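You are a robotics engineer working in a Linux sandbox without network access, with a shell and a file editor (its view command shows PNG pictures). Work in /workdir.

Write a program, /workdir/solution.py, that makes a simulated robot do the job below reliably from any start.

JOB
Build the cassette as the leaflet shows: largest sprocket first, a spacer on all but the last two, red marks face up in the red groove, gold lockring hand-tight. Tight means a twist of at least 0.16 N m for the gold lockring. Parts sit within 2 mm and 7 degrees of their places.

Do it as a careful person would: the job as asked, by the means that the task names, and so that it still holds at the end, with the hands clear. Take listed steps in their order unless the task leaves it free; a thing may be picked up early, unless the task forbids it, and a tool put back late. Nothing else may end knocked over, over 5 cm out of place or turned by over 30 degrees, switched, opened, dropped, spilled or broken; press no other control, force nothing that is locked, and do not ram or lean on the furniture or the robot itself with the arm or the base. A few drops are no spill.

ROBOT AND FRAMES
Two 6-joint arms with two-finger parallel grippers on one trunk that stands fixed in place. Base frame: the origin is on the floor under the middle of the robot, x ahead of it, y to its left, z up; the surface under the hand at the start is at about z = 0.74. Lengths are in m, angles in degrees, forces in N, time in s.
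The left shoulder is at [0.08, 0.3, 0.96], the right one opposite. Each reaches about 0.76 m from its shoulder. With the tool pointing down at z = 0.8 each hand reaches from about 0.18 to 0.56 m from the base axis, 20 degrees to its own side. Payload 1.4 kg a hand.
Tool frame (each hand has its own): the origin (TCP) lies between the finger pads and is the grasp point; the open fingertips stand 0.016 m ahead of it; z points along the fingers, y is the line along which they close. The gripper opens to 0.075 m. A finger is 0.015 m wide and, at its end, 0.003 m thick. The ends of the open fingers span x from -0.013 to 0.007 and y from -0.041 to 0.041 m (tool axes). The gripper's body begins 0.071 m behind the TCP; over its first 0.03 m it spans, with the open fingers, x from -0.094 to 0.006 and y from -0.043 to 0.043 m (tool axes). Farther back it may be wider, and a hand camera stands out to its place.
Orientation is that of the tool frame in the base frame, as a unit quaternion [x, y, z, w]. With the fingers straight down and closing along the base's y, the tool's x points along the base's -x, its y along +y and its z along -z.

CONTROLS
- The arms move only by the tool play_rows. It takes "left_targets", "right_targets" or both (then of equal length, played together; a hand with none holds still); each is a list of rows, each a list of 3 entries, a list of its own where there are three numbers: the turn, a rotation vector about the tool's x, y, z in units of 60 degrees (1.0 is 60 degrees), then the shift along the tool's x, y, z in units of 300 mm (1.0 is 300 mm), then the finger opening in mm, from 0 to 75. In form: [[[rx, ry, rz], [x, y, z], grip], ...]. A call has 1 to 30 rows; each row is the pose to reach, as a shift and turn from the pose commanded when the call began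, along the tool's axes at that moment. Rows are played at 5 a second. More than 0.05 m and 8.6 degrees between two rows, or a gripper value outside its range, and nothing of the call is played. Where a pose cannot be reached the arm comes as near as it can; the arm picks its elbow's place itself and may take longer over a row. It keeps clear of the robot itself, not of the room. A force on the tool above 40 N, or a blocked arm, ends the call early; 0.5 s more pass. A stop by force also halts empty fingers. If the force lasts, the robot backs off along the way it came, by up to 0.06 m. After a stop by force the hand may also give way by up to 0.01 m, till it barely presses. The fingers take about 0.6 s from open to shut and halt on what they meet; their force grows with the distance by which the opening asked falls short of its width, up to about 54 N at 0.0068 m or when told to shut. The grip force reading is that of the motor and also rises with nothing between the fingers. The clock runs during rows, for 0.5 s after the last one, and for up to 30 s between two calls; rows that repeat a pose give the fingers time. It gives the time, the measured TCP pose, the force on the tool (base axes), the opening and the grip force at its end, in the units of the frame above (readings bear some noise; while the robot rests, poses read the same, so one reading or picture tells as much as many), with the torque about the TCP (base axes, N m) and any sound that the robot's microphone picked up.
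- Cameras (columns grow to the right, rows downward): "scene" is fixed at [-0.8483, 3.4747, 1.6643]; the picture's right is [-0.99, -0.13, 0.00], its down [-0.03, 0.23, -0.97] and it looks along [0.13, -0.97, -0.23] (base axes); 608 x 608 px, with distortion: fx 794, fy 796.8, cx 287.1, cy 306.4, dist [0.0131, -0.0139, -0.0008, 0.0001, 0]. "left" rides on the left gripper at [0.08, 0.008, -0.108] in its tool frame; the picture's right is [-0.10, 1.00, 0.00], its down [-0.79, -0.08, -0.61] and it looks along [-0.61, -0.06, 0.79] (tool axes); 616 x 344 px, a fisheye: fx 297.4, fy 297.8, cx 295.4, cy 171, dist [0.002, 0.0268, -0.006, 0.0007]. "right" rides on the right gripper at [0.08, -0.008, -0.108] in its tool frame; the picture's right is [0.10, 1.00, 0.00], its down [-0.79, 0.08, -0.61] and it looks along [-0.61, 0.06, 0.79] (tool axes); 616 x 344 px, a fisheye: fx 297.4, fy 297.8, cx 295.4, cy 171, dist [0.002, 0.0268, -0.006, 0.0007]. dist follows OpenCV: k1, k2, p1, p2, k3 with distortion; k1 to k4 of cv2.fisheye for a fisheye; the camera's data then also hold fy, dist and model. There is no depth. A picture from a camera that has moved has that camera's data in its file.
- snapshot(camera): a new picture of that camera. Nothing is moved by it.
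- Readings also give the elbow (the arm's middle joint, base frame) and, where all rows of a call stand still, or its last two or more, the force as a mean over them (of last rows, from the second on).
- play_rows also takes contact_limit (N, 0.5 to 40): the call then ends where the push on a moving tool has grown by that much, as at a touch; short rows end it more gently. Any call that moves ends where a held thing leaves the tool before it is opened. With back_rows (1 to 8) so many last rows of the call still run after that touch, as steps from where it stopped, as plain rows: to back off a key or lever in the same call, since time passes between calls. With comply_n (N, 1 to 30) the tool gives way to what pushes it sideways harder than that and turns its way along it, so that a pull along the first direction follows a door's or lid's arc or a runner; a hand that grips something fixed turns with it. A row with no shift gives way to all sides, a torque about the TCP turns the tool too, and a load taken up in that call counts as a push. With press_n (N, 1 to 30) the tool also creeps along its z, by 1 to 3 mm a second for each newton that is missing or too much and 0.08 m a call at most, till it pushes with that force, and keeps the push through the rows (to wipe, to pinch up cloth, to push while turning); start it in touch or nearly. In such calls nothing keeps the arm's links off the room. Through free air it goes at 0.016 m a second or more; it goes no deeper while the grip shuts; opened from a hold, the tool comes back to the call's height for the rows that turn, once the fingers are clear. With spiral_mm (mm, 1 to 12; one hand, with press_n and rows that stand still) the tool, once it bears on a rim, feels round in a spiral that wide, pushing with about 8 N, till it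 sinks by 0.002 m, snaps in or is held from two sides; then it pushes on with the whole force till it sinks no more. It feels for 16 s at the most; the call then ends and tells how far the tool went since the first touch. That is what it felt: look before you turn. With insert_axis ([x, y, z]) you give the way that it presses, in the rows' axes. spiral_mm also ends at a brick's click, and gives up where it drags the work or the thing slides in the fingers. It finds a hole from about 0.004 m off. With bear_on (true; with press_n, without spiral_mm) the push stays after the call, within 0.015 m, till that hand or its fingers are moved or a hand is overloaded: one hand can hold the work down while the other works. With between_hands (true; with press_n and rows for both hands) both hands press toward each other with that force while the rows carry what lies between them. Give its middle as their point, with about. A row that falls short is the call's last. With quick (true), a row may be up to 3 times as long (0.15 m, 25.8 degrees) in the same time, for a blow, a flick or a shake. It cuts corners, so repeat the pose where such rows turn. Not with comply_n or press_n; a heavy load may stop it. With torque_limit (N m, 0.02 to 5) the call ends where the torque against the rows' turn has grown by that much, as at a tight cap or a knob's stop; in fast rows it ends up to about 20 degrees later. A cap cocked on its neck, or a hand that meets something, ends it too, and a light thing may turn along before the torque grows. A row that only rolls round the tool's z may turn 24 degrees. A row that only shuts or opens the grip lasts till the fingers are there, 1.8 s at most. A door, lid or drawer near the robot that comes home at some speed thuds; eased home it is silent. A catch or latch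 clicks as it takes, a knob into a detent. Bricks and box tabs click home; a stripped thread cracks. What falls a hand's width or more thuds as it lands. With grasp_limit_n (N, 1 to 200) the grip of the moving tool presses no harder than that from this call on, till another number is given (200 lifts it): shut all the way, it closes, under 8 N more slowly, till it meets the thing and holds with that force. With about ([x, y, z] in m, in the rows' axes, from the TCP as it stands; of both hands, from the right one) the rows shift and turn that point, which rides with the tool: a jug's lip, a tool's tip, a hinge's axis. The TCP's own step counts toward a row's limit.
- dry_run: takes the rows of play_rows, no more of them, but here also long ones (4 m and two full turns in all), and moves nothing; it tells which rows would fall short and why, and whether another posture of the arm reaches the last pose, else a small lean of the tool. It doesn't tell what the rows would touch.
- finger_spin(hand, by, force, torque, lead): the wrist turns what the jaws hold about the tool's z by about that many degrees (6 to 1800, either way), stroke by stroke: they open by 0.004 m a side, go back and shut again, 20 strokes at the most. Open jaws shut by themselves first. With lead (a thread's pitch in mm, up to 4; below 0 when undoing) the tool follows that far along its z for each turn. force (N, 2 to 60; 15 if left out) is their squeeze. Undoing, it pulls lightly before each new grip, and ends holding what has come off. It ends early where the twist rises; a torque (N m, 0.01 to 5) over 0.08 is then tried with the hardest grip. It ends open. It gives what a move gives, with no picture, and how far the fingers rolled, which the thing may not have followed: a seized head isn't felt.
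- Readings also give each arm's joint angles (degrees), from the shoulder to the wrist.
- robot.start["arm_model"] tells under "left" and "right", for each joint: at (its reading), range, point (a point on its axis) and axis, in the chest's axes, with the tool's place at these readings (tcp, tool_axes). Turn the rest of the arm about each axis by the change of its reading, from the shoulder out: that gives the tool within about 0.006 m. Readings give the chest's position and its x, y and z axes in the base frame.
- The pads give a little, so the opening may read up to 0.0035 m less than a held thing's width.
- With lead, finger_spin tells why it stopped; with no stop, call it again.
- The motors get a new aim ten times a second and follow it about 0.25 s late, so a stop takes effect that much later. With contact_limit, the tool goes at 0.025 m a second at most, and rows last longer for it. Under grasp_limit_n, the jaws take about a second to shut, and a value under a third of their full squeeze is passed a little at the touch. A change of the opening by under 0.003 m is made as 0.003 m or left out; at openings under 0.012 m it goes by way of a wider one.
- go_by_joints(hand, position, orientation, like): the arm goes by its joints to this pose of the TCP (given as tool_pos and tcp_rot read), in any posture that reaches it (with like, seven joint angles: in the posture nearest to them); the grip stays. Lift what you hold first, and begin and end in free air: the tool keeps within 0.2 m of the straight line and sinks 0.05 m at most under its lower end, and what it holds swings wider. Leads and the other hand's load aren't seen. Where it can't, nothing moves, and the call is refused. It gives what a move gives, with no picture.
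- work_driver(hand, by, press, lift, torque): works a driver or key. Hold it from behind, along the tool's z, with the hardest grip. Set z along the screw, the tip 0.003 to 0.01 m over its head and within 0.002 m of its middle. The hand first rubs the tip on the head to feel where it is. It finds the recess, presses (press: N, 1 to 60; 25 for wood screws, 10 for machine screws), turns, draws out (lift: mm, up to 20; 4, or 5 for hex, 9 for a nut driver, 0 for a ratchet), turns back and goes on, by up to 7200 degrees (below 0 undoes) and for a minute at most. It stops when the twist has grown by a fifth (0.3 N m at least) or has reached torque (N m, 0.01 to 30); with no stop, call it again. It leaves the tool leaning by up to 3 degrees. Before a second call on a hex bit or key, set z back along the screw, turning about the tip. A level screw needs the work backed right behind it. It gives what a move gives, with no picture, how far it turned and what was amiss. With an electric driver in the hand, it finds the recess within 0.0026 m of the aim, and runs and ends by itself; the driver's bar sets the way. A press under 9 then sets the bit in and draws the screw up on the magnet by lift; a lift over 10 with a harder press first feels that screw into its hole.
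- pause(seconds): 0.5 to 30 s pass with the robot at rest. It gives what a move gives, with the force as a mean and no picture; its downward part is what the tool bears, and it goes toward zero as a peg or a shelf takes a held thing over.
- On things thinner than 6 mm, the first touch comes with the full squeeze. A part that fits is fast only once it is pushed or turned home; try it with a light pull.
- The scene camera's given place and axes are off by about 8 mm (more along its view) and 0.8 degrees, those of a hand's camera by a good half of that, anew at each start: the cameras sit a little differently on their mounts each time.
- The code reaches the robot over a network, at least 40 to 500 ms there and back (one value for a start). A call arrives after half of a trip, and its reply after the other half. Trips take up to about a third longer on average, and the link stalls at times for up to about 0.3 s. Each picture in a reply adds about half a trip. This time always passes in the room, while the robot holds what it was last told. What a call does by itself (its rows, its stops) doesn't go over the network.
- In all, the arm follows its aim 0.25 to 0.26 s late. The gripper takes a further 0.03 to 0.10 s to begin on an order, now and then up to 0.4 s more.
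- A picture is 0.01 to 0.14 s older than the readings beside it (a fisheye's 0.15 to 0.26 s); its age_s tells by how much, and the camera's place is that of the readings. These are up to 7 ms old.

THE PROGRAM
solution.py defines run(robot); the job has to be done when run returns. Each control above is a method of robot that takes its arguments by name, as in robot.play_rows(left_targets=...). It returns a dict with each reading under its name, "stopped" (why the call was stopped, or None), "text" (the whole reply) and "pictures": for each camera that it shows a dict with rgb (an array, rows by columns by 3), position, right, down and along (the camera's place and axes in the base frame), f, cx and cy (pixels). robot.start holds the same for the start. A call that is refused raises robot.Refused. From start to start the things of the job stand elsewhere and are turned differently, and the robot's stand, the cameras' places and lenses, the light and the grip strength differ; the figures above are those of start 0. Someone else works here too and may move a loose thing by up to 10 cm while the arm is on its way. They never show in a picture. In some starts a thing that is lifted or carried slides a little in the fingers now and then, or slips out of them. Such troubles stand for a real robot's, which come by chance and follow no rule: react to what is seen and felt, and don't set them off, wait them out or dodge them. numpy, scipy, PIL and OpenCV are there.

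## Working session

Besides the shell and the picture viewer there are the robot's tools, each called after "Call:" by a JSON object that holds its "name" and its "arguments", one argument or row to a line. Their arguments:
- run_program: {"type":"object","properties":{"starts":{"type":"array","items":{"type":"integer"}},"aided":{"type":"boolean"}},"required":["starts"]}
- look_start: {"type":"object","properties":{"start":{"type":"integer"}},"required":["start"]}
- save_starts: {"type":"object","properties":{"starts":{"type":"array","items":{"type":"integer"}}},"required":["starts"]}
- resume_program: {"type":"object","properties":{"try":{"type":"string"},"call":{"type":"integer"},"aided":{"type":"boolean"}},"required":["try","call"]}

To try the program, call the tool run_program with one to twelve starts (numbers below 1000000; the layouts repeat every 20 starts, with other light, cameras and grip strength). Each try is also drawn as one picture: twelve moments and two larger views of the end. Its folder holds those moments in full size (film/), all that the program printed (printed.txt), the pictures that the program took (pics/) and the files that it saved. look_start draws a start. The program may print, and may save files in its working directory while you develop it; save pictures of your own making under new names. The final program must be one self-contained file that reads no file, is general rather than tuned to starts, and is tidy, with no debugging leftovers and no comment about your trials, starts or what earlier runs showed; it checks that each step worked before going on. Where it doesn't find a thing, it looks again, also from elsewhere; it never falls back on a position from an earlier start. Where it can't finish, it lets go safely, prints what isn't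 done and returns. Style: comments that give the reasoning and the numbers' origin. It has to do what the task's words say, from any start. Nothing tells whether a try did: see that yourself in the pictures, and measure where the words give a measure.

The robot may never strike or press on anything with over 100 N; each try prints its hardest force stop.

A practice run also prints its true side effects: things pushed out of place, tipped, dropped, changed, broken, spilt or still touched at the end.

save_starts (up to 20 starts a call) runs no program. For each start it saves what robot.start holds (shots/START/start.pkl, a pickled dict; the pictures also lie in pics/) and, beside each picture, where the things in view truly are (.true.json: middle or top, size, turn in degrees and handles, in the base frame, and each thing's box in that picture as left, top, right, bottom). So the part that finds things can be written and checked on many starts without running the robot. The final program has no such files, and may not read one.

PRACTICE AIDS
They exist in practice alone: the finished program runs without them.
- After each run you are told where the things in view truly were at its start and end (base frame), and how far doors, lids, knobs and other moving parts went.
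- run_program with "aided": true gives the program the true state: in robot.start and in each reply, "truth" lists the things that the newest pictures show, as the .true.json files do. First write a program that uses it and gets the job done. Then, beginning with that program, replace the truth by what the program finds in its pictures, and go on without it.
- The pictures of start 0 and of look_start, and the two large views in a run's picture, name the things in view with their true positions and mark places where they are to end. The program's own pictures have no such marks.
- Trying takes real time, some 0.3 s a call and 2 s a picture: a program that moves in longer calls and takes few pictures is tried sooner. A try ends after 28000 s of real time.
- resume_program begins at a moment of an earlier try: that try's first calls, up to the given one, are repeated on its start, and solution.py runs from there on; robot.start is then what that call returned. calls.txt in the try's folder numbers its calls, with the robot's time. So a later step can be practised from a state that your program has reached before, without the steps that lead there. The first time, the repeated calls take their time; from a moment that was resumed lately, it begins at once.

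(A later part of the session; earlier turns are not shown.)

```bash
cd /workdir; sed -n 1,270p src/h_job.py
```

```text
# ---------------------------------------------------------------------------
# The job
# ---------------------------------------------------------------------------

VIEWS = [((300, 260, 910), 0, 72, 0), ((320, 170, 910), 20, 70, 0), ((330, 150, 900), 30, 70, 30), ((370, 160, 910), 20, 60, 30),
         ((380, 180, 940), 10, 40, 60), ((370, 120, 910), -30, 70, -30), ((320, 120, 930), -70, 50, -60),
         ((600, -30, 1010), -40, 50, -120), ((590, -40, 980), -30, 50, 90), ((430, 20, 970), 40, 30, -150)]
DIP = 45
WATCHING = np.array([15, 52, 48, 40, 65, 108.0])
WORKING_X = 502


class Part:
    """A part's frame has its origin in the middle of its top face, z up, and x away from its red mark."""

    def __init__(self, name, radius, thickness, outline, keyed):
        self.name, self.radius, self.thickness, self.outline, self.keyed = name, radius, thickness, outline, keyed
        self.grip = None        # the tool's pose in the part's frame
        self.room = 0           # how far above its seat the fingers have to let it go

    def spheres(self):
        middles = placed(inverse(self.grip), 0.7 * self.radius * level(np.arange(0, 360, 30)))
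        return np.c_[middles, np.full(len(middles), 0.3 * self.radius + 1)]


def sprocket(teeth):
    thickness = SMALLEST_THICKNESS if teeth == SMALLEST else SPROCKET_THICKNESS
    outline = np.vstack([bore_outline(), teeth_outline(teeth)])
    return Part(f"{teeth}-tooth sprocket", pitch_radius(teeth) + 2.5, thickness, outline, True)


def spacer():
    outline = np.vstack([circle(SPACER_RADIUS, 0, 48, -1), circle(17.75, 0, 48, -1, True)])
    return Part("spacer", SPACER_RADIUS, SPACER_THICKNESS, outline, False)


def lockring():
    outline = np.vstack([circle(LOCKRING_RADIUS, 0, 48), circle(11, 0, 24, 1, True)])
    return Part("lockring", LOCKRING_RADIUS, 12, outline, False)


def rim_grip(heading, dip, depth, height=5):
    """The tool's pose in a part's frame for a grip across its rim, `depth` below its top face.

    The hand dips, so a corner of each pad is lowest; the rim is held `height` above it."""
    tool = hand_pose((0, 0, 0), heading, dip, 0)
    slope = np.tan(np.radians(dip))
    contact = placed(tool, (6.5, 0, TIP_Z)) + height * (UP + level(heading) * max(min((slope - 1 / slope) / 2, 7 / height), -1.5))
    return moved(tool, -contact - depth * UP)


class Job:
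    def __init__(self, robot):
        self.arms = {side: Arm(robot, side) for side in ("left", "right")}
        self.room = Room(self.arms)
        self.top = -BODY_LENGTH          # of the stack, from the top of the freehub body
        self.pulled = 0.0

    def other(self, arm):
        return self.arms["right" if arm.side == "left" else "left"]

    def nearer(self, place):
        """The arm on whose side of the board a place (in the hub's frame) lies."""
        return self.arms["left" if place[1] > 0 else "right"]

    def go(self, arm, tool, margin=18, speed=ROW_MM):
        posture = reach(arm, tool, 2)
        if posture is None:
            raise Trouble(f"the {arm.side} hand can't reach {tool[:3, 3].round()}")
        self.room.travel(arm, posture, margin, speed)

    def park(self, arm):
        self.go(arm, hand_pose((380, 380 * arm.outward, 1000), 0, 45, 0), 25)

    # --- finding things

    def expect_anywhere(self):
        self.room.boxes = dict(trunk=TRUNK, low=(pose(), (0, -900, 0), (1500, 900, 840)), kit=(pose(), (430, -400, 0), (1500, 400, 920)),
                               leaflet=(pose((615, 0, 745), (0, 29, 0)), (0, -230, -50), (300, 230, 310)))

    def views(self, arm):
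        side = arm.outward
        for place, heading, dip, roll in VIEWS:
            self.go(arm, hand_pose(np.multiply(place, (1, side, 1)), heading * side, dip, roll * side), 30)
            yield arm.look()

    def calibrate(self):
        self.expect_anywhere()
        for arm in self.arms.values():
            arm.slide(moved(arm.true(), (-40, 0, 90)), speed=30)
            self.go(arm, hand_pose((400, 380 * arm.outward, 1050), 0, 10, 0), 30)
            opened = arm.look()
            arm.set_grip(0)
            support = find_mount(arm, opened, arm.look())
            say("mount", support)  #D
        pictures = []
        for arm in self.arms.values():
            pictures += self.views(arm)
            self.park(arm)
        self.board = board = Board(self.arms, pictures)
        self.spacers = list(range(SPACERS))
        self.leaflet = board.hub @ pose((115, 0, -174), (0, 29, 0))
        say("hub", board.hub[:3, 3], azimuth(board.hub[:3, 0]), board.pegs[-1], [arm.offset for arm in self.arms.values()])  #D
        self.furnish()

    def refind_board(self, arm):
        self.expect_anywhere()
        pictures = []
        for picture in self.views(arm):
            pictures.append(picture)
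            if self.board.refind(pictures):
                return self.furnish()
        raise Trouble("the board wasn't found again")

    def furnish(self):
        """Tell the room where the work stands."""
        board = self.board
        hub, peg_z = board.hub, -HUB_ABOVE_PEGS
        boxes = dict(trunk=TRUNK, board=(hub, (-900, -900, -900), (900, 900, peg_z - 13)),
                     plate=(hub, (-55, -65, -900), (55, 65, peg_z + 3)), hub=(hub, (-28, -28, -900), (28, 28, 0)),
                     leaflet=(self.leaflet, (0, -180, -50), (200, 180, 310)))
        for number, place in enumerate(board.pegs + [board.lockring]):
            boxes["peg", number] = (hub, place - (22, 22, 20), place + (22, 22, 2))
        if self.top > -BODY_LENGTH:
            for turn in (0, 45):
                boxes["stack", turn] = (hub @ pose(turn=(0, 0, turn)), (-55, -55, -BODY_LENGTH), (55, 55, min(self.top, -25)))
        for teeth, mark in board.marks.items():
            radius = pitch_radius(teeth) + 2.5
            boxes[teeth] = (board.rack_pose(placed(hub, mark)), (-radius, -radius, -5), (radius, radius, 5))
        self.room.boxes = boxes

    # --- at the pegs

    def roomiest(self, arm, place, headings):
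        """Of these headings, the one that leaves the hand most room at a peg."""
        def room_at(heading):
            joints = reach(arm, moved(rim_grip(heading, DIP, 0), place + 14 * UP), 6)
            return -99 if joints is None else min(self.room.clearance(arm, joints), 25) - abs(heading + 20 * arm.outward) / 10
        return max(headings, key=room_at)

    def see_peg(self, arm, where, grip):
        """Go above a peg and find it. `where` is a level pose at its top, `grip` the tool's pose from there."""
        self.go(arm, moved(where @ grip, 45 * UP), 15)
        picture = arm.look()
        found, support = find(picture, circle(PEG_RADIUS, 0, 48, 1), where, (4, 4, 1.5, 0.3, 0.3, 0.01), 16)
        say("peg", difference(found, where), round(support, 2))  #D
        if support < 0.5:
            raise Trouble("a peg isn't where it was")
        return frame(found[:3, 3], UP, where[:3, 0]), picture

    def close_in(self, arm, tool):
        arm.slide(arm.led(moved(tool, 15 * UP)))
        arm.lower_to(tool, 1.2)
        say("at pick", difference(arm.true(), tool))  #D

    def lift_by_rim(self, arm, part, where, light, firm):
        """Take a part off its peg. At full squeeze the pads sink in by 2 mm and would
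        hold the peg's foot too, so they squeeze firmly only once they are above it."""
        tool = where @ part.grip
        self.close_in(arm, tool)
        arm.look()  #D
        arm.set_grip(light)
        say("gripped", arm.opening, arm.squeeze, difference(arm.true(), tool))  #D
        arm.look()  #D
        arm.slide(moved(arm.true(), 22 * UP), speed=3)
        rise = difference(arm.true(), tool)[2]
        say("lifted", arm.opening, arm.squeeze, rise, arm.force)  #D
        if rise < 8:
            raise Trouble(f"the {part.name} sticks on its peg")
        arm.set_grip(firm)
        arm.slide(moved(tool, 50 * UP))
        say("firm", arm.opening, arm.squeeze)  #D
        arm.look()  #D
        if arm.opening < max(firm + 1.5, part.radius):
            raise Trouble(f"the {part.name} isn't in the fingers")

    def shift_board(self, distance):
        """Slide the board along x with both hands, each holding a middle peg by its foot."""
        board, starts = self.board, {}
        for arm in self.arms.values():
            row = sorted((peg for peg in board.pegs[:SPACERS] if self.nearer(peg) is arm), key=lambda peg: peg[0])
            place = placed(board.hub, row[1])
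            arm.grip = 2 * SPACER_RADIUS + 16
            grip = rim_grip(self.roomiest(arm, place, range(-30, 31, 10)), DIP, PEG_HEIGHT - 5, 4.5)
            self.close_in(arm, self.see_peg(arm, pose(place), grip)[0] @ grip)
            arm.set_grip(0)
            say("holds", arm.opening, arm.squeeze)  #D
            if arm.opening < SPACER_RADIUS:
                raise Trouble("the board's peg isn't in the fingers")
            starts[arm] = arm.true()
            # Bearing down keeps the peg's spacer from climbing off it.
            arm.slide(moved(starts[arm], -14 * UP))
        for _ in range(30):
            gone = {arm: difference(arm.true(), starts[arm]) for arm in starts}
            say("shift", [(gone[arm][:3], difference(arm.true(arm.command), arm.true())[[0, 2, 4]], arm.force, arm.opening) for arm in starts])  #D
            if max((distance - way[0]) * np.sign(distance) for way in gone.values()) < 4:
                break
            for arm, way in gone.items():
                if abs(difference(arm.true(arm.command), arm.true())[0]) > 70 or way[2] > 5:
                    raise Trouble("the board doesn't slide")
                arm.slide(moved(arm.true(arm.command), (np.clip(0.6 * (distance - way[0]), -14, 14), 0, 0)), speed=5)
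        for arm in starts:
            arm.slide(moved(starts[arm], difference(arm.true(), starts[arm])[:3] * (1, 1, 0)), speed=5)
        for arm in starts:
            arm.look()  #D
            arm.set_grip(2 * SPACER_RADIUS + 16)
            arm.slide(moved(arm.true(), 60 * UP))
        before, board.hub = board.hub, moved(board.hub, (distance, 0, 0))
        self.furnish()
        for arm in starts:
            self.park(arm)
        self.refind_board(arm)
        self.pulled += before[0, 3] - board.hub[0, 3]

    def pick_spacer(self, arm):
        part, board = spacer(), self.board
        number = max(self.spacers, key=lambda number: (self.nearer(board.pegs[number]) is arm, board.pegs[number][0]))
        place = placed(board.hub, board.pegs[number])
        heading = -30 * arm.outward
        part.grip, part.room = rim_grip(heading, DIP, 1.5), 2.5
        turn = self.roomiest(arm, place, range(-60, 61, 10)) - heading
        arm.grip = 2 * part.radius + 16
        peg, _ = self.see_peg(arm, pose(place, turn * UP), part.grip)
        self.lift_by_rim(arm, part, moved(peg, -0.5 * UP), 38, 33)
        self.spacers.remove(number)
        return part

    def see_smallest(self, arm, part, grip):
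        """Go above the smallest sprocket and find its pose on its peg."""
        middle = placed(self.board.hub, self.board.pegs[-1]) + 1.5 * UP
        self.go(arm, moved(pose(middle) @ grip, 45 * UP), 15)
        picture, teeth = arm.look(), teeth_outline(SMALLEST)
        found, support = max((find(picture, teeth, pose(middle, turn * UP), (4, 4, 1.5, 0.3, 0.3, 5), 16) for turn in range(0, 30, 5)),
                             key=lambda result: result[1])
        marks = [picture.on_level(pixel, found[2, 3]) - found[:3, 3] for pixel, _ in picture.red_spots()]
        marks = [mark for mark in marks if abs(norm(mark) - SMALLEST_MARK_RADIUS) < 3]
        note(picture, teeth, found)  #D
        say("smallest", marks, difference(found, pose(middle)), support)  #D
        if support < 0.6 or not marks:
            raise Trouble(f"the {part.name} isn't on its peg")
        # The mark is in line with a tooth, and the teeth give the direction more exactly.
        heading = azimuth(-marks[0])
        say("phase", wrapped(azimuth(found[:3, 0]) - heading, 30))  #D
        return pose(found[:3, 3], (heading + wrapped(azimuth(found[:3, 0]) - heading, 360 / SMALLEST)) * UP)

    def turn_smallest(self):
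        """The smallest sprocket lies flat, and its mark has to point toward the groove's side before
        a dipping hand can bring it to the hub. An upright hand turns it on its peg, while the hub is still bare."""
        part, board = sprocket(SMALLEST), self.board
        arm = self.nearer(board.pegs[-1])
        arm.grip = OPEN - 5
        middle = azimuth(placed(board.hub, board.pegs[-1]) - arm.points[0])
        for _ in range(4):
            where = self.see_smallest(arm, part, hand_pose((0, 0, 15), middle, 90, 0))
            turn = wrapped(azimuth(board.hub[:3, 0]) - azimuth(where[:3, 0]))
            if abs(turn) < 20:
                return
            # Each pad takes two teeth; its middle is 3 mm off the tool's axis.
            heading = middle - turn / 2
            heading += wrapped(azimuth(where[:3, 0]) + 15 - heading, 30)
            tool = hand_pose(where[:3, 3] + (TIP_Z - 8) * UP - 3 * level(heading), heading, 90, 0)
            arm.slide(moved(tool, 45 * UP, turn / 4 * UP), moved(tool, 30 * UP), speed=20)
            self.close_in(arm, tool)
            arm.set_grip(0)
            say("gripped", arm.opening, arm.squeeze, difference(arm.true(), tool))  #D
            arm.look()  #D
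            arm.try_slide(*[moved(tool, -3 * UP, share * turn * UP, where[:3, 3]) for share in np.arange(1, 13) / 12], speed=25)
            say("turned", arm.opening, arm.squeeze, difference(arm.true(), tool))  #D
```

```bash
cd /workdir; sed -n 270,520p src/h_job.py; cat solution.py dev/hook.py dev/rec.py
```

```text
            say("turned", arm.opening, arm.squeeze, difference(arm.true(), tool))  #D
            arm.set_grip(OPEN - 5)
            arm.slide(moved(arm.true(), 50 * UP))
        raise Trouble(f"the {part.name} doesn't turn on its peg")

    def pick_smallest(self):
        part, board = sprocket(SMALLEST), self.board
        arm = self.nearer(board.pegs[-1])
        arm.grip = OPEN - 5
        heading = -30 * arm.outward
        part.grip, part.room = rim_grip(heading, DIP, 1, 5), 1
        self.lift_by_rim(arm, part, self.see_smallest(arm, part, part.grip), 0, 0)
        return arm, part

    def headings(self, arm):
        """The first and the last heading, going clockwise, from which the hand reaches the top of the hub."""
        good = [heading for heading in range(-120, 121, 5) if all(
            reach(arm, moved(rim_grip(heading, DIP, 0), self.board.hub[:3, 3] + rise * UP), 6) is not None for rise in (-10, 35))]
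        return max(good), min(good)

    def pick_lockring(self):
        part, board = lockring(), self.board
        arm = self.nearer(board.lockring)
        arm.grip = 2 * part.radius + 16
        place = np.r_[placed(board.hub, board.lockring)[:2], board.hub[2, 3] - HUB_ABOVE_PEGS + 4.5]
        heading = self.headings(arm)[0] - 5
        part.grip = rim_grip(heading, DIP, 2.5, 4.5)
        where = pose(place, (self.roomiest(arm, place, range(-60, 61, 10)) - heading) * UP)
        self.go(arm, moved(where @ part.grip, 45 * UP), 15)
        picture = arm.look()
        # From aslant the flange's lower edge shows too, and would be taken for the upper one.
        outline = np.vstack([part.outline, arc(part.radius, heading + 110, heading + 250, 16, height=-FLANGE)])
        found, support = find(picture, outline, where, (4, 4, 1, 0.3, 0.3, 0.01), 22)
        note(picture, outline, found)  #D
        say("lockring", difference(found, where), support)  #D
        if support < 0.4:
            raise Trouble("the lockring isn't on its peg")
        self.lift_by_rim(arm, part, frame(found[:3, 3], UP, where[:3, 0]), 0, 0)
        return arm, part

    # --- at the racks

    def pick_racked(self, teeth):
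        part, board = sprocket(teeth), self.board
        arm, mark = self.nearer(board.marks[teeth]), placed(board.hub, board.marks[teeth])
        tips = max(part.radius - 18, SPACER_RADIUS + 0.5)
        part.grip = frame((-tips - TIP_Z, 0, -part.thickness / 2), (1, 0, 0), np.array([0, arm.outward, 0.0]))
        part.room = 0 if self.top == -BODY_LENGTH else 3

        def above(tool, rise, back=0):
            return leaned(arm, moved(tool, rise * UP - back * board.hub[:3, 0]), -board.hub[:3, 1])

        arm.grip = 24
        self.go(arm, above(board.rack_pose(mark) @ part.grip, 45, 85))
        picture = arm.look()
        seen = [picture.on_level(pixel, mark[2]) for pixel, _ in picture.red_spots()]
        found = min(seen, key=lambda place: norm(place - mark), default=None)
        say("mark", None if found is None else found - mark)  #D
        if found is None or norm(found - mark) > 10:
            raise Trouble(f"the {part.name} isn't in its rack")
        tool = above(board.rack_pose(found) @ part.grip, 0)
        arm.slide(above(tool, 45), above(tool, 22), speed=15)
        arm.lower_to(tool, 1.8)
        say("at pick", difference(arm.true(), tool), np.degrees(np.arccos(-tool[2, 2])).round())  #D
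        arm.set_grip(0)
        held = arm.true()
        say("gripped", arm.opening, arm.squeeze, difference(held, tool))  #D
        # The slot lets the sprocket lean by just a degree; rocking it keeps it from binding.
        arm.slide(*[above(moved(held, 1.5 * (-1) ** k * board.hub[:3, 0], 0.5 * (-1) ** (k // 2) * UP), 3 * k) for k in range(1, 9)], speed=4)
        rise = difference(arm.true(), held)[2]
        say("lifted", arm.opening, arm.force, rise)  #D
        if rise < 10:
            raise Trouble(f"the {part.name} sticks in its rack")
        arm.slide(above(tool, 45), speed=6)
        if not 0.7 < arm.opening < 3:
            raise Trouble(f"the {part.name} isn't in the fingers")
        del board.marks[teeth]
        return arm, part

    # --- putting on

    def watch(self, arm, part):
        """Bring the other hand's camera over the hub; returns that hand and the hub as it sees it."""
        eye, board = self.other(arm), self.board
        eye.grip = 0
        for _ in range(3):
            self.furnish()
            postures = np.array([reach(arm, leaned(arm, board.hub @ pose((0, 0, rise)) @ part.grip, board.hub[:3, 1]), 2)
                                 for rise in (2, 25, self.top + 5)])
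            middles, radii = spheres(arm, postures, part.spheres())
            posture, cost = watching_posture(self.room, eye, board.hub[:3, 3], spheres(arm, postures[0]),
                                             (np.vstack(middles), np.tile(radii, 3)), WATCHING)
            sight = (eye.true(posture) @ eye.mount)[:3, 3] - board.hub[:3, 3]  #D
            say("watch", posture, round(cost), round(np.degrees(np.arccos(unit(sight)[2]))), round(norm(sight)))  #D
            self.room.travel(eye, posture, 18)
            hub = board.see_hub(eye.look())
            if hub is not None:
                return eye, hub
            self.refind_board(eye)
        raise Trouble("the hub wasn't seen")

    def see_held(self, eye, arm, part, hub):
        """Shift and turn that would centre the held part on the hub's axis."""
        guess = arm.true() @ inverse(part.grip)
        picture = eye.look()
        outline = part.outline[~hidden(picture, placed(guess, part.outline[:, :3]), guess @ part.grip, arm.opening)]
        found, support = find(picture, outline, guess, (3, 3, 1, 1.5, 1.5, 4 if part.keyed else 0.01), 14)
        miss = difference(np.eye(4), inverse(hub) @ found)
        note(picture, outline, found)  #D
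        say("held", miss, round(support, 2), "kin", difference(found, guess))  #D
        return miss, support

    def enter(self, arm, part, eye, hub):
        """Get the held part onto the splines."""
        board, in_hand = self.board, inverse(part.grip)

        def height():
            return (arm.true() @ in_hand)[2, 3] - board.hub[2, 3] - part.thickness

        def centred(miss, rise):
            """The tool's pose with the part level and on the axis, its underside so high above the hub."""
            now = moved(arm.true() @ in_hand, board.hub[:3, :3] @ miss[:3], miss[5] * UP * part.keyed)
            return frame(np.r_[now[:2, 3], board.hub[2, 3] + part.thickness + rise], UP, now[:3, 0]) @ part.grip

        self.go(arm, board.hub @ pose((0, 0, 25 + part.thickness)) @ part.grip, 12, 25)
        arm.slide(arm.led(board.hub @ pose((0, 0, 7 + part.thickness)) @ part.grip), speed=5)
        sag = max((arm.true(arm.command) - arm.true())[2, 3], 0)
        say("hover", height(), sag)  #D
        miss, support = self.see_held(eye, arm, part, hub)
        arm.slide(centred(miss, sag + 3), centred(miss, sag - 12), speed=2)
        for attempt in range(14):
            say("height", round(height(), 1), arm.force)  #D
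            miss, support = self.see_held(eye, arm, part, hub)
            middle = centred(miss, sag - 12)
            if height() < -5 and norm(miss[:2]) < 3:
                return centred
            if height() < 0 + 3 * (part.name == "lockring") and norm(miss[:2]) < 0.9:
                # On the splines it stays in the middle when it is pushed aside.
                arm.slide(moved(middle, 7 * level(90 * attempt)), speed=4)
                pushed = self.see_held(eye, arm, part, hub)[0]
                arm.slide(middle, speed=4)
                if norm(pushed[:2]) < 0.9:
                    return centred
            axis = (middle @ in_hand)[:3, 3]
            size, way = (2, 2.8, 2.4, 3.3)[attempt % 4], (-1) ** attempt
            arm.slide(*[moved(middle, size * level(way * angle), part.keyed * np.cos(np.radians(2 * angle)) * UP, axis)
                        for angle in range(45, 361, 45)], middle, rest=0)
        raise Trouble(f"the {part.name} doesn't go onto the splines")

    def put_on(self, arm, part):
        self.room.load[arm.side] = part.spheres()
        eye, hub = self.watch(arm, part)
        centred = self.enter(arm, part, eye, hub)
        lowest = self.top + part.room
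        # Near the shoulder the wrist can't hold the hand level all the way down; the part drops the rest.
        down = next(tool for tool in (centred(np.zeros(6), rise) for rise in np.arange(lowest - 3, 9, 2))
                    if reach(arm, tool, 2) is not None)
        arm.slide(down, speed=3)
        say("down", round((arm.true() @ inverse(part.grip))[2, 3] - self.board.hub[2, 3] - part.thickness, 1), "aim", lowest, arm.force, arm.torque)  #D
        arm.look()  #D
        back = -level(azimuth(down[:3, 2]))
        dip = np.cross(back, UP)
        if arm.opening < 10:
            arm.set_grip(7)
            away = [leaned(arm, moved(down, 26 * back, 6 * dip, placed(down, (0, 0, TIP_Z))), dip)]
            away.append(leaned(arm, moved(away[0], 45 * back + 20 * UP, 10 * dip), dip))
        else:
            arm.set_grip(min(2 * part.radius + 10, OPEN))
            away = [moved(down, 15 * back + 12 * UP), moved(down, 80 * back + (20 - lowest) * UP)]
        self.room.load[arm.side] = None
        arm.slide(away[0], speed=4)
        arm.slide(away[1], speed=10)
        arm.look()  #D
        self.top += part.thickness
        picture = eye.look()
        seat = hub @ pose((0, 0, self.top))
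        found, support = find(picture, part.outline, seat, (1, 1, 8, 3, 3, 3 if part.keyed else 0.01), 6)
        note(picture, part.outline, found)  #D
        say("SEATED", part.name, difference(inverse(seat) @ found, np.eye(4)), round(support, 2), truth(part.name))  #D
        self.furnish()

    def add_lockring(self):
        arm, part = self.pick_lockring()
        self.room.load[arm.side] = part.spheres()
        eye, hub = self.watch(arm, part)
        self.enter(arm, part, eye, hub)
        self.park(eye)
        self.screw_down(arm, part)

    def screw_down(self, arm, part):
        """Turn the lockring clockwise, stroke by stroke, till it stays tight."""
        axis, flange = self.board.hub[:3, 3], arm.opening
        start = frame(arm.true()[:3, 3], *(level(azimuth(arm.true()[:3, 2])) * np.cos(np.radians(DIP)) - UP * np.sin(np.radians(DIP)), -UP))
        sweep = azimuth(start[:3, 2]) - self.headings(arm)[1]
        turned, tight, lift = 0, 0, 0

        def round_hub(first, last, rise):
            # Once the flange is nearly down, the fingertips have to stay clear of the sprocket under it.
            rise += lift - min(turned / 360 * THREAD_PITCH, 3)
            return [moved(start, rise * UP, -angle * UP, axis) for angle in np.linspace(first, last, 10)]

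        for _ in range(40):
            if abs(arm.opening - flange) < 1.5:
                before = arm.true()
                free = arm.try_slide(*round_hub(0, sweep, -5), speed=35, torque_limit=TIGHTENING_TORQUE)
                angle = -difference(arm.true(), before)[5]
                turned += angle
                tight = tight + 1 if not free and abs(arm.opening - flange) < 1.5 else 0
                say("stroke", free, round(angle), round(turned), arm.opening, arm.torque, difference(arm.true(arm.command), arm.true()))  #D
                arm.look()  #D
                say(DEV["r"].truth.get("gold lockring") if DEV and "truth" in DEV["r"].__dict__ else "")  #D
            else:
                # The fingers met each other above the flange, or met the sprocket below it.
                lift += -1.5 if arm.opening < flange else 1.2
                say("missed", arm.opening, lift)  #D
            arm.set_grip(flange + 16)
            if tight == 3:
                self.room.load[arm.side] = None
                return arm.slide(moved(arm.true(), 40 * UP))
            arm.slide(*round_hub(azimuth(start[:3, 2]) - azimuth(arm.true()[:3, 2]), 0, 10), speed=40)
            arm.lower_to(round_hub(0, 0, 0)[0], 1.3)
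            arm.set_grip(0)
            say("regrip", arm.opening, difference(arm.true(), round_hub(0, 0, 0)[0]))  #D
        raise Trouble("the lockring doesn't get tight")

    def fetch_board(self):
        for _ in range(3):
            if self.board.hub[0, 3] > WORKING_X + 12:
                self.shift_board(WORKING_X - self.board.hub[0, 3])

    def add_racked(self, teeth):
        arm, part = self.pick_racked(teeth)
        self.put_on(arm, part)
        return arm

    def add_spacer(self, arm):
        self.put_on(arm, self.pick_spacer(arm))

    def add_smallest(self):
        self.put_on(*self.pick_smallest())
import sys;sys.path.insert(0,'/workdir/dev')
from hook import *
def job(r):
    hook(r);J=Job(r);J.calibrate();rec.freeze(r,J,'survey')
    x,y=J.board.hub[:2,3]
    if x<530 and y>-5:return J.add_lockring()
    J.fetch_board();J.turn_smallest();rec.freeze(r,J,'ready')
    for n in RACKED[:2 if x>530 else 7]:
        a=J.add_racked(n);rec.freeze(r,J,n)
        if n!=14:J.add_spacer(a);rec.freeze(r,J,f's{n}')
    if x<530:J.add_smallest();rec.freeze(r,J,12);J.add_lockring()
def run(robot):rec.main(robot,job,3000)
import sys;sys.path.insert(0,'/workdir/dev')
import rec,sol
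from sol import *
def hook(r):
    sol.DEV['r']=r;plain=sol.Arm.look
    def look(a):
        p=plain(a);p.n=r.n;r.note('look',h=a.side,tag=sys._getframe(1).f_code.co_name,q=a.joints.copy(),cmd=a.command.copy(),opening=a.opening,camera=p.camera.copy(),tool=p.tool.copy(),focal=p.focal);return p
    sol.Arm.look=look
"""Dev harness: records every call (pictures are in the try's pics folder)."""
import sys,pickle,os,threading,time,traceback,glob,json
import numpy as np,cv2
cv2.setNumThreads(0)
np.set_printoptions(suppress=True,linewidth=220,precision=2)
def watchdog(sec,rec=None):
    def bark():
        print('WATCHDOG',flush=True)
        if rec:rec.save()
        os._exit(3)
    t=threading.Timer(sec,bark);t.daemon=True;t.start();return t
def strip(r):
    r=dict(r);r['pictures']={c:{k:v for k,v in p.items() if k!='rgb'} for c,p in r.get('pictures',{}).items()};return r
class Rec:
    def __init__(s,robot,base=0):
        s.robot=robot;s.start=robot.start;s.Refused=robot.Refused;s.log=[('start',{},strip(robot.start))];s.base=base;s.notes=[];s.out=open('log.txt','w');s.t0=time.time()
    def __getattr__(s,name):
        if name.startswith('__'):raise AttributeError(name)
        f=getattr(s.robot,name)
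        def g(**kw):
            r=f(**kw);s.log.append((name,kw,strip(r)));s.last=r
            if 'truth' in r and name=='snapshot':s.truth={t['name']+('' if t['name']!='cassette spacer' else str(i)):t for i,t in enumerate(r['truth'])}
            if r.get('stopped'):s.say('STOPPED',r['stopped'],r['text'][:300])
            return r
        return g
    @property
    def n(s):return s.base+len(s.log)-1
    def say(s,*a):print(f'[{s.n}]',*a,file=s.out,flush=True)
    def note(s,kind,**kw):s.notes.append(dict(kind=kind,n=s.n,**kw))
    def save(s):pickle.dump(dict(log=s.log,notes=s.notes,base=s.base),open('log.pkl','wb'))
def main(robot,fn,limit=900,base=0):
    rec=Rec(robot,base);w=watchdog(limit,rec)
    try:fn(rec)
    except Exception:
        rec.say(traceback.format_exc());print(traceback.format_exc()[-600:])
    finally:
        w.cancel();rec.save();print('calls',rec.n,'real',round(time.time()-rec.t0),'cpu',round(time.process_time()))
def load(run):
    d=glob.glob(f'/workdir/runs/{run}*')[0];D=pickle.load(open(d+'/log.pkl','rb'));D['dir']=d;return D
def reply(D,n):
    i=n-D['base'];r=dict(D['log'][i][2]);r['pictures']={c:dict(p) for c,p in r['pictures'].items()}
    if 'files' not in D:
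        fs=sorted(glob.glob(D['dir']+'/pics/*.png'),key=lambda f:int(os.path.basename(f).split('_')[0]));sn=[k for k,e in enumerate(D['log']) if e[0]=='snapshot']
        D['files']=dict(zip(sn,fs[len(fs)-len(sn):]))
    for c,p in r['pictures'].items():
        p['rgb']=cv2.imread(D['files'][i] if i else f"{D['dir']}/pics/000_{c}.png")[...,::-1].copy()
    return r
def freeze(r,obj,tag):
    """pickle obj (without the robot / picture pixels) into the notes"""
    import io
    class Pk(pickle.Pickler):
        def persistent_id(s,o):
            if o is r:return 'robot'
            if isinstance(o,np.ndarray) and o.size>100000:return 'big'
    b=io.BytesIO();Pk(b).dump(obj);r.note('state',tag=tag,data=b.getvalue());r.say('STATE',tag)
def thaw(r,run,tag):
    import io
    D=load(run);n=[n for n in D['notes'] if n['kind']=='state' and n['tag']==tag][-1]
    class Up(pickle.Unpickler):
        def persistent_load(s,p):return r if p=='robot' else None
    if hasattr(r,'base'):r.base=n['n']
    return Up(io.BytesIO(n['data'])).load()
```

```bash
cd /workdir; cat dev/fits.py dev/see.py dev/lg.sh dev/dbg.py dev/fake2.py dev/fake3.py; W=170 dev/lg.sh 022_start30 125 240 'held|hover|height|watch|down|SEATED|firm'
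```

```text
"""fits.py run calls(py expr) [half] [cols] : overlays of noted fits"""
import sys;sys.path.insert(0,'/workdir/dev')
from dbg import *;import rec
ims=[];A=sys.argv[1:];half=int(A.pop(0));cols=int(A.pop(0));sc=max(2,round(230/half))
while A:
    D=rec.load(A.pop(0));F={n['pic']:n for n in D['notes'] if n['kind']=='fit'}
    for n in eval(A.pop(0)):
        p=noted(D,n)
        if n in F:W=F[n]['where'];im=over(p,F[n]['outline'],W,sc)
        else:W=p.tool@pose((0,0,20));im=over(p,np.zeros((0,10)),W,sc)
        im=crop(p,im,W[:3,3],half,sc).copy();cv2.putText(im,str(n),(5,15),0,.6,(255,255,0),1);ims.append(im)
show(ims,cols)
"""see.py run tag[,tag] [cols] [first:last] : contact sheet of noted pictures"""
import sys;sys.path.insert(0,'/workdir/dev')
from dbg import *;import rec
D=rec.load(sys.argv[1]);tags=sys.argv[2].split(',');ims=[]
N=[n for n in D['notes'] if n['kind']=='look' and (n['tag'] in tags or tags==['all'])]
if len(sys.argv)>4:N=eval('N['+sys.argv[4]+']')
for n in N:
    im=rec.reply(D,n['n'])['pictures'][n['h']]['rgb'];cv2.putText(im,f"{n['n']} {n['h']} {n['tag']}",(5,15),0,.5,(255,255,0),1);ims.append(im)
show(ims,int(sys.argv[3]) if len(sys.argv)>3 else 3)
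#!/bin/bash
# lg.sh RUN [from call] [to call] [grep]
grep '^\[[0-9]' /workdir/runs/$1/log.txt | awk -F'[][]' -v a=${2:-0} -v b=${3:-99999} '$2>=a && $2<=b' | grep -E "${4:-.}" | sed 's/array//g;s/  */ /g;s/\[ /[/g;s/\(\.[0-9][0-9]\)[0-9]*/\1/g' | cut -c1-${W:-170}
import sys,pickle,numpy as np,cv2
sys.path.insert(0,'/workdir/dev')
import sol
from sol import *
np.set_printoptions(suppress=True,linewidth=220,precision=2)
class Still:
    def __init__(s,start):s.start=start
def grid(ims,cols):
    h=max(i.shape[0] for i in ims);w=max(i.shape[1] for i in ims)
    M=np.zeros(((len(ims)+cols-1)//cols*h,cols*w,3),np.uint8)
    for k,i in enumerate(ims):M[k//cols*h:k//cols*h+i.shape[0],k%cols*w:k%cols*w+i.shape[1]]=i
    return M
def show(ims,cols=3,f='/workdir/view/a.png'):
    cv2.imwrite(f,np.ascontiguousarray(grid(ims,cols)[...,::-1]))
def u8(a):return np.ascontiguousarray(np.clip(a,0,255).astype(np.uint8))
def ring(im,uv,col,r=6):cv2.circle(im,tuple(int(round(v)) for v in uv),r,col,1)
def load8(s):
    D=pickle.load(open(f'/workdir/runs/008_start{s}/log.pkl','rb'));R=Still(D['start']);A={h:Arm(R,h) for h in('left','right')};P=[]
    for e in D['log']:
        A[e['h']].read(e['read']);p=Picture(A[e['h']],e['pic']);p.tag=e['tag'];p.cmd=e['q'][A[e['h']].real];P.append(p)
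    return A,P
LAY=dict(A=(601,20),B=(501,20),C=(551,-30),D=(501,-30))
def lay(s):
    s%=20
    return 'A' if s in(0,4) else 'B' if s in(1,5,8) else 'C' if s in(2,6,9,11) else 'D'
RACK={32:(35,245,822),24:(-35,245,806),18:(-100,244,795),14:(-160,243,787),28:(15,-245,814),21:(-65,-245,800),16:(-140,-247,791)}
def over(p,outl,where,scale=3,col=(0,255,0),im=None):
    if im is None:im=cv2.resize(u8(255*(p.rgb/255)**.7),None,fx=scale,fy=scale,interpolation=cv2.INTER_CUBIC)
    for q in p.project(placed(where,outl[:,:3])):
        x,y=np.round((q+.5)*scale-.5).astype(int)
        if 0<=x<im.shape[1]-1 and 0<=y<im.shape[0]-1:im[y:y+2,x:x+2]=col
    return im
def crop(p,im,point,half,scale=3):
    u=np.round(p.project(np.array(point,float))*scale).astype(int);h=half*scale
    im=cv2.copyMakeBorder(im,h,h,h,h,cv2.BORDER_CONSTANT);u=np.clip(u,0,[616*scale,344*scale])
    return im[u[1]:u[1]+2*h,u[0]:u[0]+2*h]
def noted(D,n):
    import rec
    N=[x for x in D['notes'] if x['kind']=='look' and x['n']==n][0];d=rec.reply(D,n)['pictures'][N['h']];p=Picture.__new__(Picture)
    p.rgb=d['rgb'].astype(np.float32);p.centre=np.array([d['cx'],d['cy']]);p.bend=np.r_[np.array(d['dist'])[::-1],1];p.focal=N['focal'];p.camera=N['camera'];p.tool=N['tool'];p.note=N;return p
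def rect(p,where,half,sc,g=.8):
    t=np.arange(-half,half,1/sc);X,Y=np.meshgrid(t,-t);return u8(255*(np.clip(p.sample(p.project(placed(where,np.stack([X,Y,0*X],-1)))),0,255)/255)**g)
"""Fake robot with stubbed vision for offline checks: fake2.py LAYOUT"""
import sys,os;sys.path[:0]=['/workdir','/workdir/dev']
from fake import *;import sol,solution
from dbg import LAY,RACK
L=sys.argv[1] if len(sys.argv)>1 else 'C';H=np.r_[LAY[L],0.];B=[]
def init(s,A,P):
    s.hub=pose(H+(0,0,919));s.marks={t:np.array([x,y,z+20.7-919]) for t,(x,y,z) in RACK.items()};s.lockring=np.array([-145,-42,768-919.]);s.triangle=np.array([-40,0,-151.])
    s.pegs=[np.array([x,y,-153.5]) for x,y in[(x,y) for x in(-155,-80,-5) for y in(122,-122)]+[(-145,42)]];B.append(s)
sol.Board.__init__=init;sol.Board.refind=lambda s,p:True;sol.Board.see_hub=lambda s,p:s.hub
sol.find_mount=lambda *a:1;sol.find=lambda p,o,g,*a,**k:(g,1.);sol.fit=lambda v,g,*a,**k:(g,1.)
M12=[18.4];ts=sol.Job.turn_smallest
def ts2(s):ts(s)
sg=sol.Arm.try_slide
def sg2(a,*g,**k):
    if len(g)==12:M12[0]=-18.4
    return sg(a,*g,**k)
sol.Arm.try_slide=sg2
sol.Job.turn_smallest=ts2
sol.Picture.red_spots=lambda p:[(p.project(placed(B[0].hub,m)),np.zeros(3)) for m in list(B[0].marks.values())+[B[0].pegs[-1]+(M12[0],0,1.5)]]
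F=Fake(13);rep=F.rep;W=dict(left=1.4,right=1.4)
def rep2():
    r=rep()
    for h in F.g:
        g=F.g[h];T=F.cmd[h]
        if g>1:W[h]=None
        elif W[h] is None:W[h]=1.4 if abs(T[1,3]-H[1])>160 else 36
        r[h+'_opening']=((g+3 if 25<g<52 else g) if g>1 else W[h])/1000
    return r
F.rep=rep2
os.chdir('/tmp');solution.run(F)
import sys,os;sys.path[:0]=['/workdir','/workdir/dev']
from fake import *;import solution,rec
F=Fake(8);D=rec.load(sys.argv[1]);F.start=dict(F.start,**{k:v for k,v in D['log'][0][2].items() if k!='pictures'})
F.A={h:Arm(F,h) for h in F.A};J=rec.thaw(F,sys.argv[1],eval(sys.argv[2]));J=J[0] if isinstance(J,tuple) else J
for h,a in J.arms.items():F.A[h].joints=a.command.copy();F.cmd[h]=a.tool(a.command);F.g[h]=a.grip
rec.Rec.truth={};os.chdir('/tmp');solution.run(F)
[125] SEATED spacer [-0.46 0.17 -4.22 2.86 0.25 -0. ] 0.55 [('cassette spa', [0.0, 0.0, -32.0], -98.0, 0)]
[132] watch [23.36 47.83 48.98 45.07 68.84 101.82] 8 1 193
[138] hover 6.45 3.10
[139] held [-0.21 -0.24 -7.87 0.1 0.71 -1.15] 0.9 kin [0.38 -0.61 2.19 -0.24 -0.57 1.11]
[140] height -13.2 [-0.9 0.4 0. ]
[141] held [-0.01 0.18 11.19 0.72 0.01 -0.35] 0.66 kin [0.3 -0.25 2.76 0.02 -0.51 1.15]
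[142] down -23.8 aim -27.20 [-0.4 -0.5 -0.3] [0. 0.06 -0.03]
[148] SEATED 28-tooth sprocket [-0.33 0.01 0.08 -1.43 1.67 0.35] 0.52 [('twenty-eight', [0.0, 0.0, -29.0], 90.0, 0)]
[162] firm 38.5 43.6
[163] watch [20.66 55.5 50.09 38.76 50.12 112.35] 15 11 171
[167] hover 7.86 0
[168] held [1.46 -1.3 -6.55 -0.07 1.79 0.1 ] 0.69 kin [-1.29 1.12 -1.75 -0.15 -1.52 -0. ]
[169] height -8.9 [-0.7 0.7 0.2]
[170] held [0.59 -0.05 9.22 -0.43 0.74 0.29] 0.39 kin [-1.9 1.46 -0.79 0.2 -0.16 -0. ]
[171] down -23.7 aim -25.90 [-0.1 -0.2 1. ] [-0.07 0.03 0. ]
[177] SEATED spacer [-0.6 -0.44 -5.15 -2. 1.2 -0. ] 0.56 [('cassette spa', [0.0, 0.0, -27.0], -83.0, 0)]
[188] watch [16.13 47.85 50.39 42.87 57.79 82.7 ] 8 2 186
[194] hover 3.99 3.67
[195] held [0.48 -0.87 -4.28 -1.24 0.39 0.06] 0.95 kin [0. -0.91 -1.77 0.45 -0.55 -0.17]
[196] height -8.8 [-1.2 -0.1 1.1]
[197] held [0.27 -0.28 8.8 -0.67 -0.15 0.3 ] 0.79 kin [-0.2 -1.34 -2.03 0.16 -0.14 -0.32]
[198] down -21.2 aim -22.40 [0.7 0.8 1.8] [0.03 0.02 0.01]
[204] SEATED 24-tooth sprocket [0.29 0.06 0.36 -0.25 1.02 0.24] 0.78 [('twenty-four-', [0.0, 0.0, -25.0], 90.0, 0)]
[214] firm 38.5 43.0
[215] watch [12.74 46.46 59.81 45.36 56.11 100.63] 17 12 177
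[219] hover 8.22 0
[220] held [-0.1 3.35 -8.78 1.01 2.6 0.26] 0.65 kin [0.45 -3. -2.74 -1.05 -2.13 -0. ]
[221] height 1.5 [-0.9 1.7 5. ]
[222] held [-0.48 2.05 -2.19 0.77 3.57 0.19] 0.76 kin [-0.53 -4.35 -2.57 -0.44 -2.29 0.01]
[223] height 1.9 [0.4 -0.4 3.5]
[224] held [-0.7 1.96 -2.58 0.9 3.96 0.29] 0.78 kin [-0.73 -5.02 -2.63 -0.3 -2.55 0.03]
[225] height 1.6 [-0.7 0.9 2.9]
[226] held [-0.59 2.23 -2.57 1.15 3.79 0.43] 0.76 kin [-1.05 -5.35 -2.35 -0.43 -2.32 0.03]
[227] height 1.5 [-2.2 0.4 4.4]
[228] held [-1.11 2.1 -2.61 1.2 3.58 0.42] 0.68 kin [-1.11 -4.95 -2.22 -0.49 -2.16 0.02]
[229] height 1.5 [-1. 0. 4.4]
[230] held [-1.06 2.03 -2.54 1.38 3.83 0.46] 0.76 kin [-1.15 -4.85 -2.3 -0.6 -2.4 0.03]
[231] height 1.5 [-0.9 0.2 4.1]
[232] held [-1.12 2.02 -2.56 1.19 3.54 0.5 ] 0.71 kin [-0.88 -4.46 -2.26 -0.46 -2.2 0.03]
[233] height 1.5 [-0.9 0.3 4.6]
[234] held [-1.12 1.98 -2.68 1.36 3.58 0.56] 0.75 kin [-1.18 -4.91 -2.15 -0.57 -2.16 0.03]
[235] height 1.6 [-1.2 -0.2 4.5]
[236] held [-1.14 2. -2.53 1.31 3.61 0.65] 0.69 kin [-0.93 -4.51 -2.37 -0.61 -2.39 0.03]
[237] height 1.5 [-0.1 0.6 2.9]
[238] held [-1.14 1.91 -2.41 1.27 3.46 0.63] 0.74 kin [-1.01 -4.53 -2.39 -0.59 -2.26 0.02]
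[239] height 1.4 [-1.7 0. 3.8]
[240] held [-1.22 1.97 -2.48 1.23 3.37 0.6 ] 0.76 kin [-0.95 -4.61 -2.19 -0.64 -2.19 0.02]
```

```bash
cd /workdir; timeout 100 python dev/fits.py 60 4 022_start30 "[168,170,177,220,222,240,195,204]"
```

```text
(no output)
```

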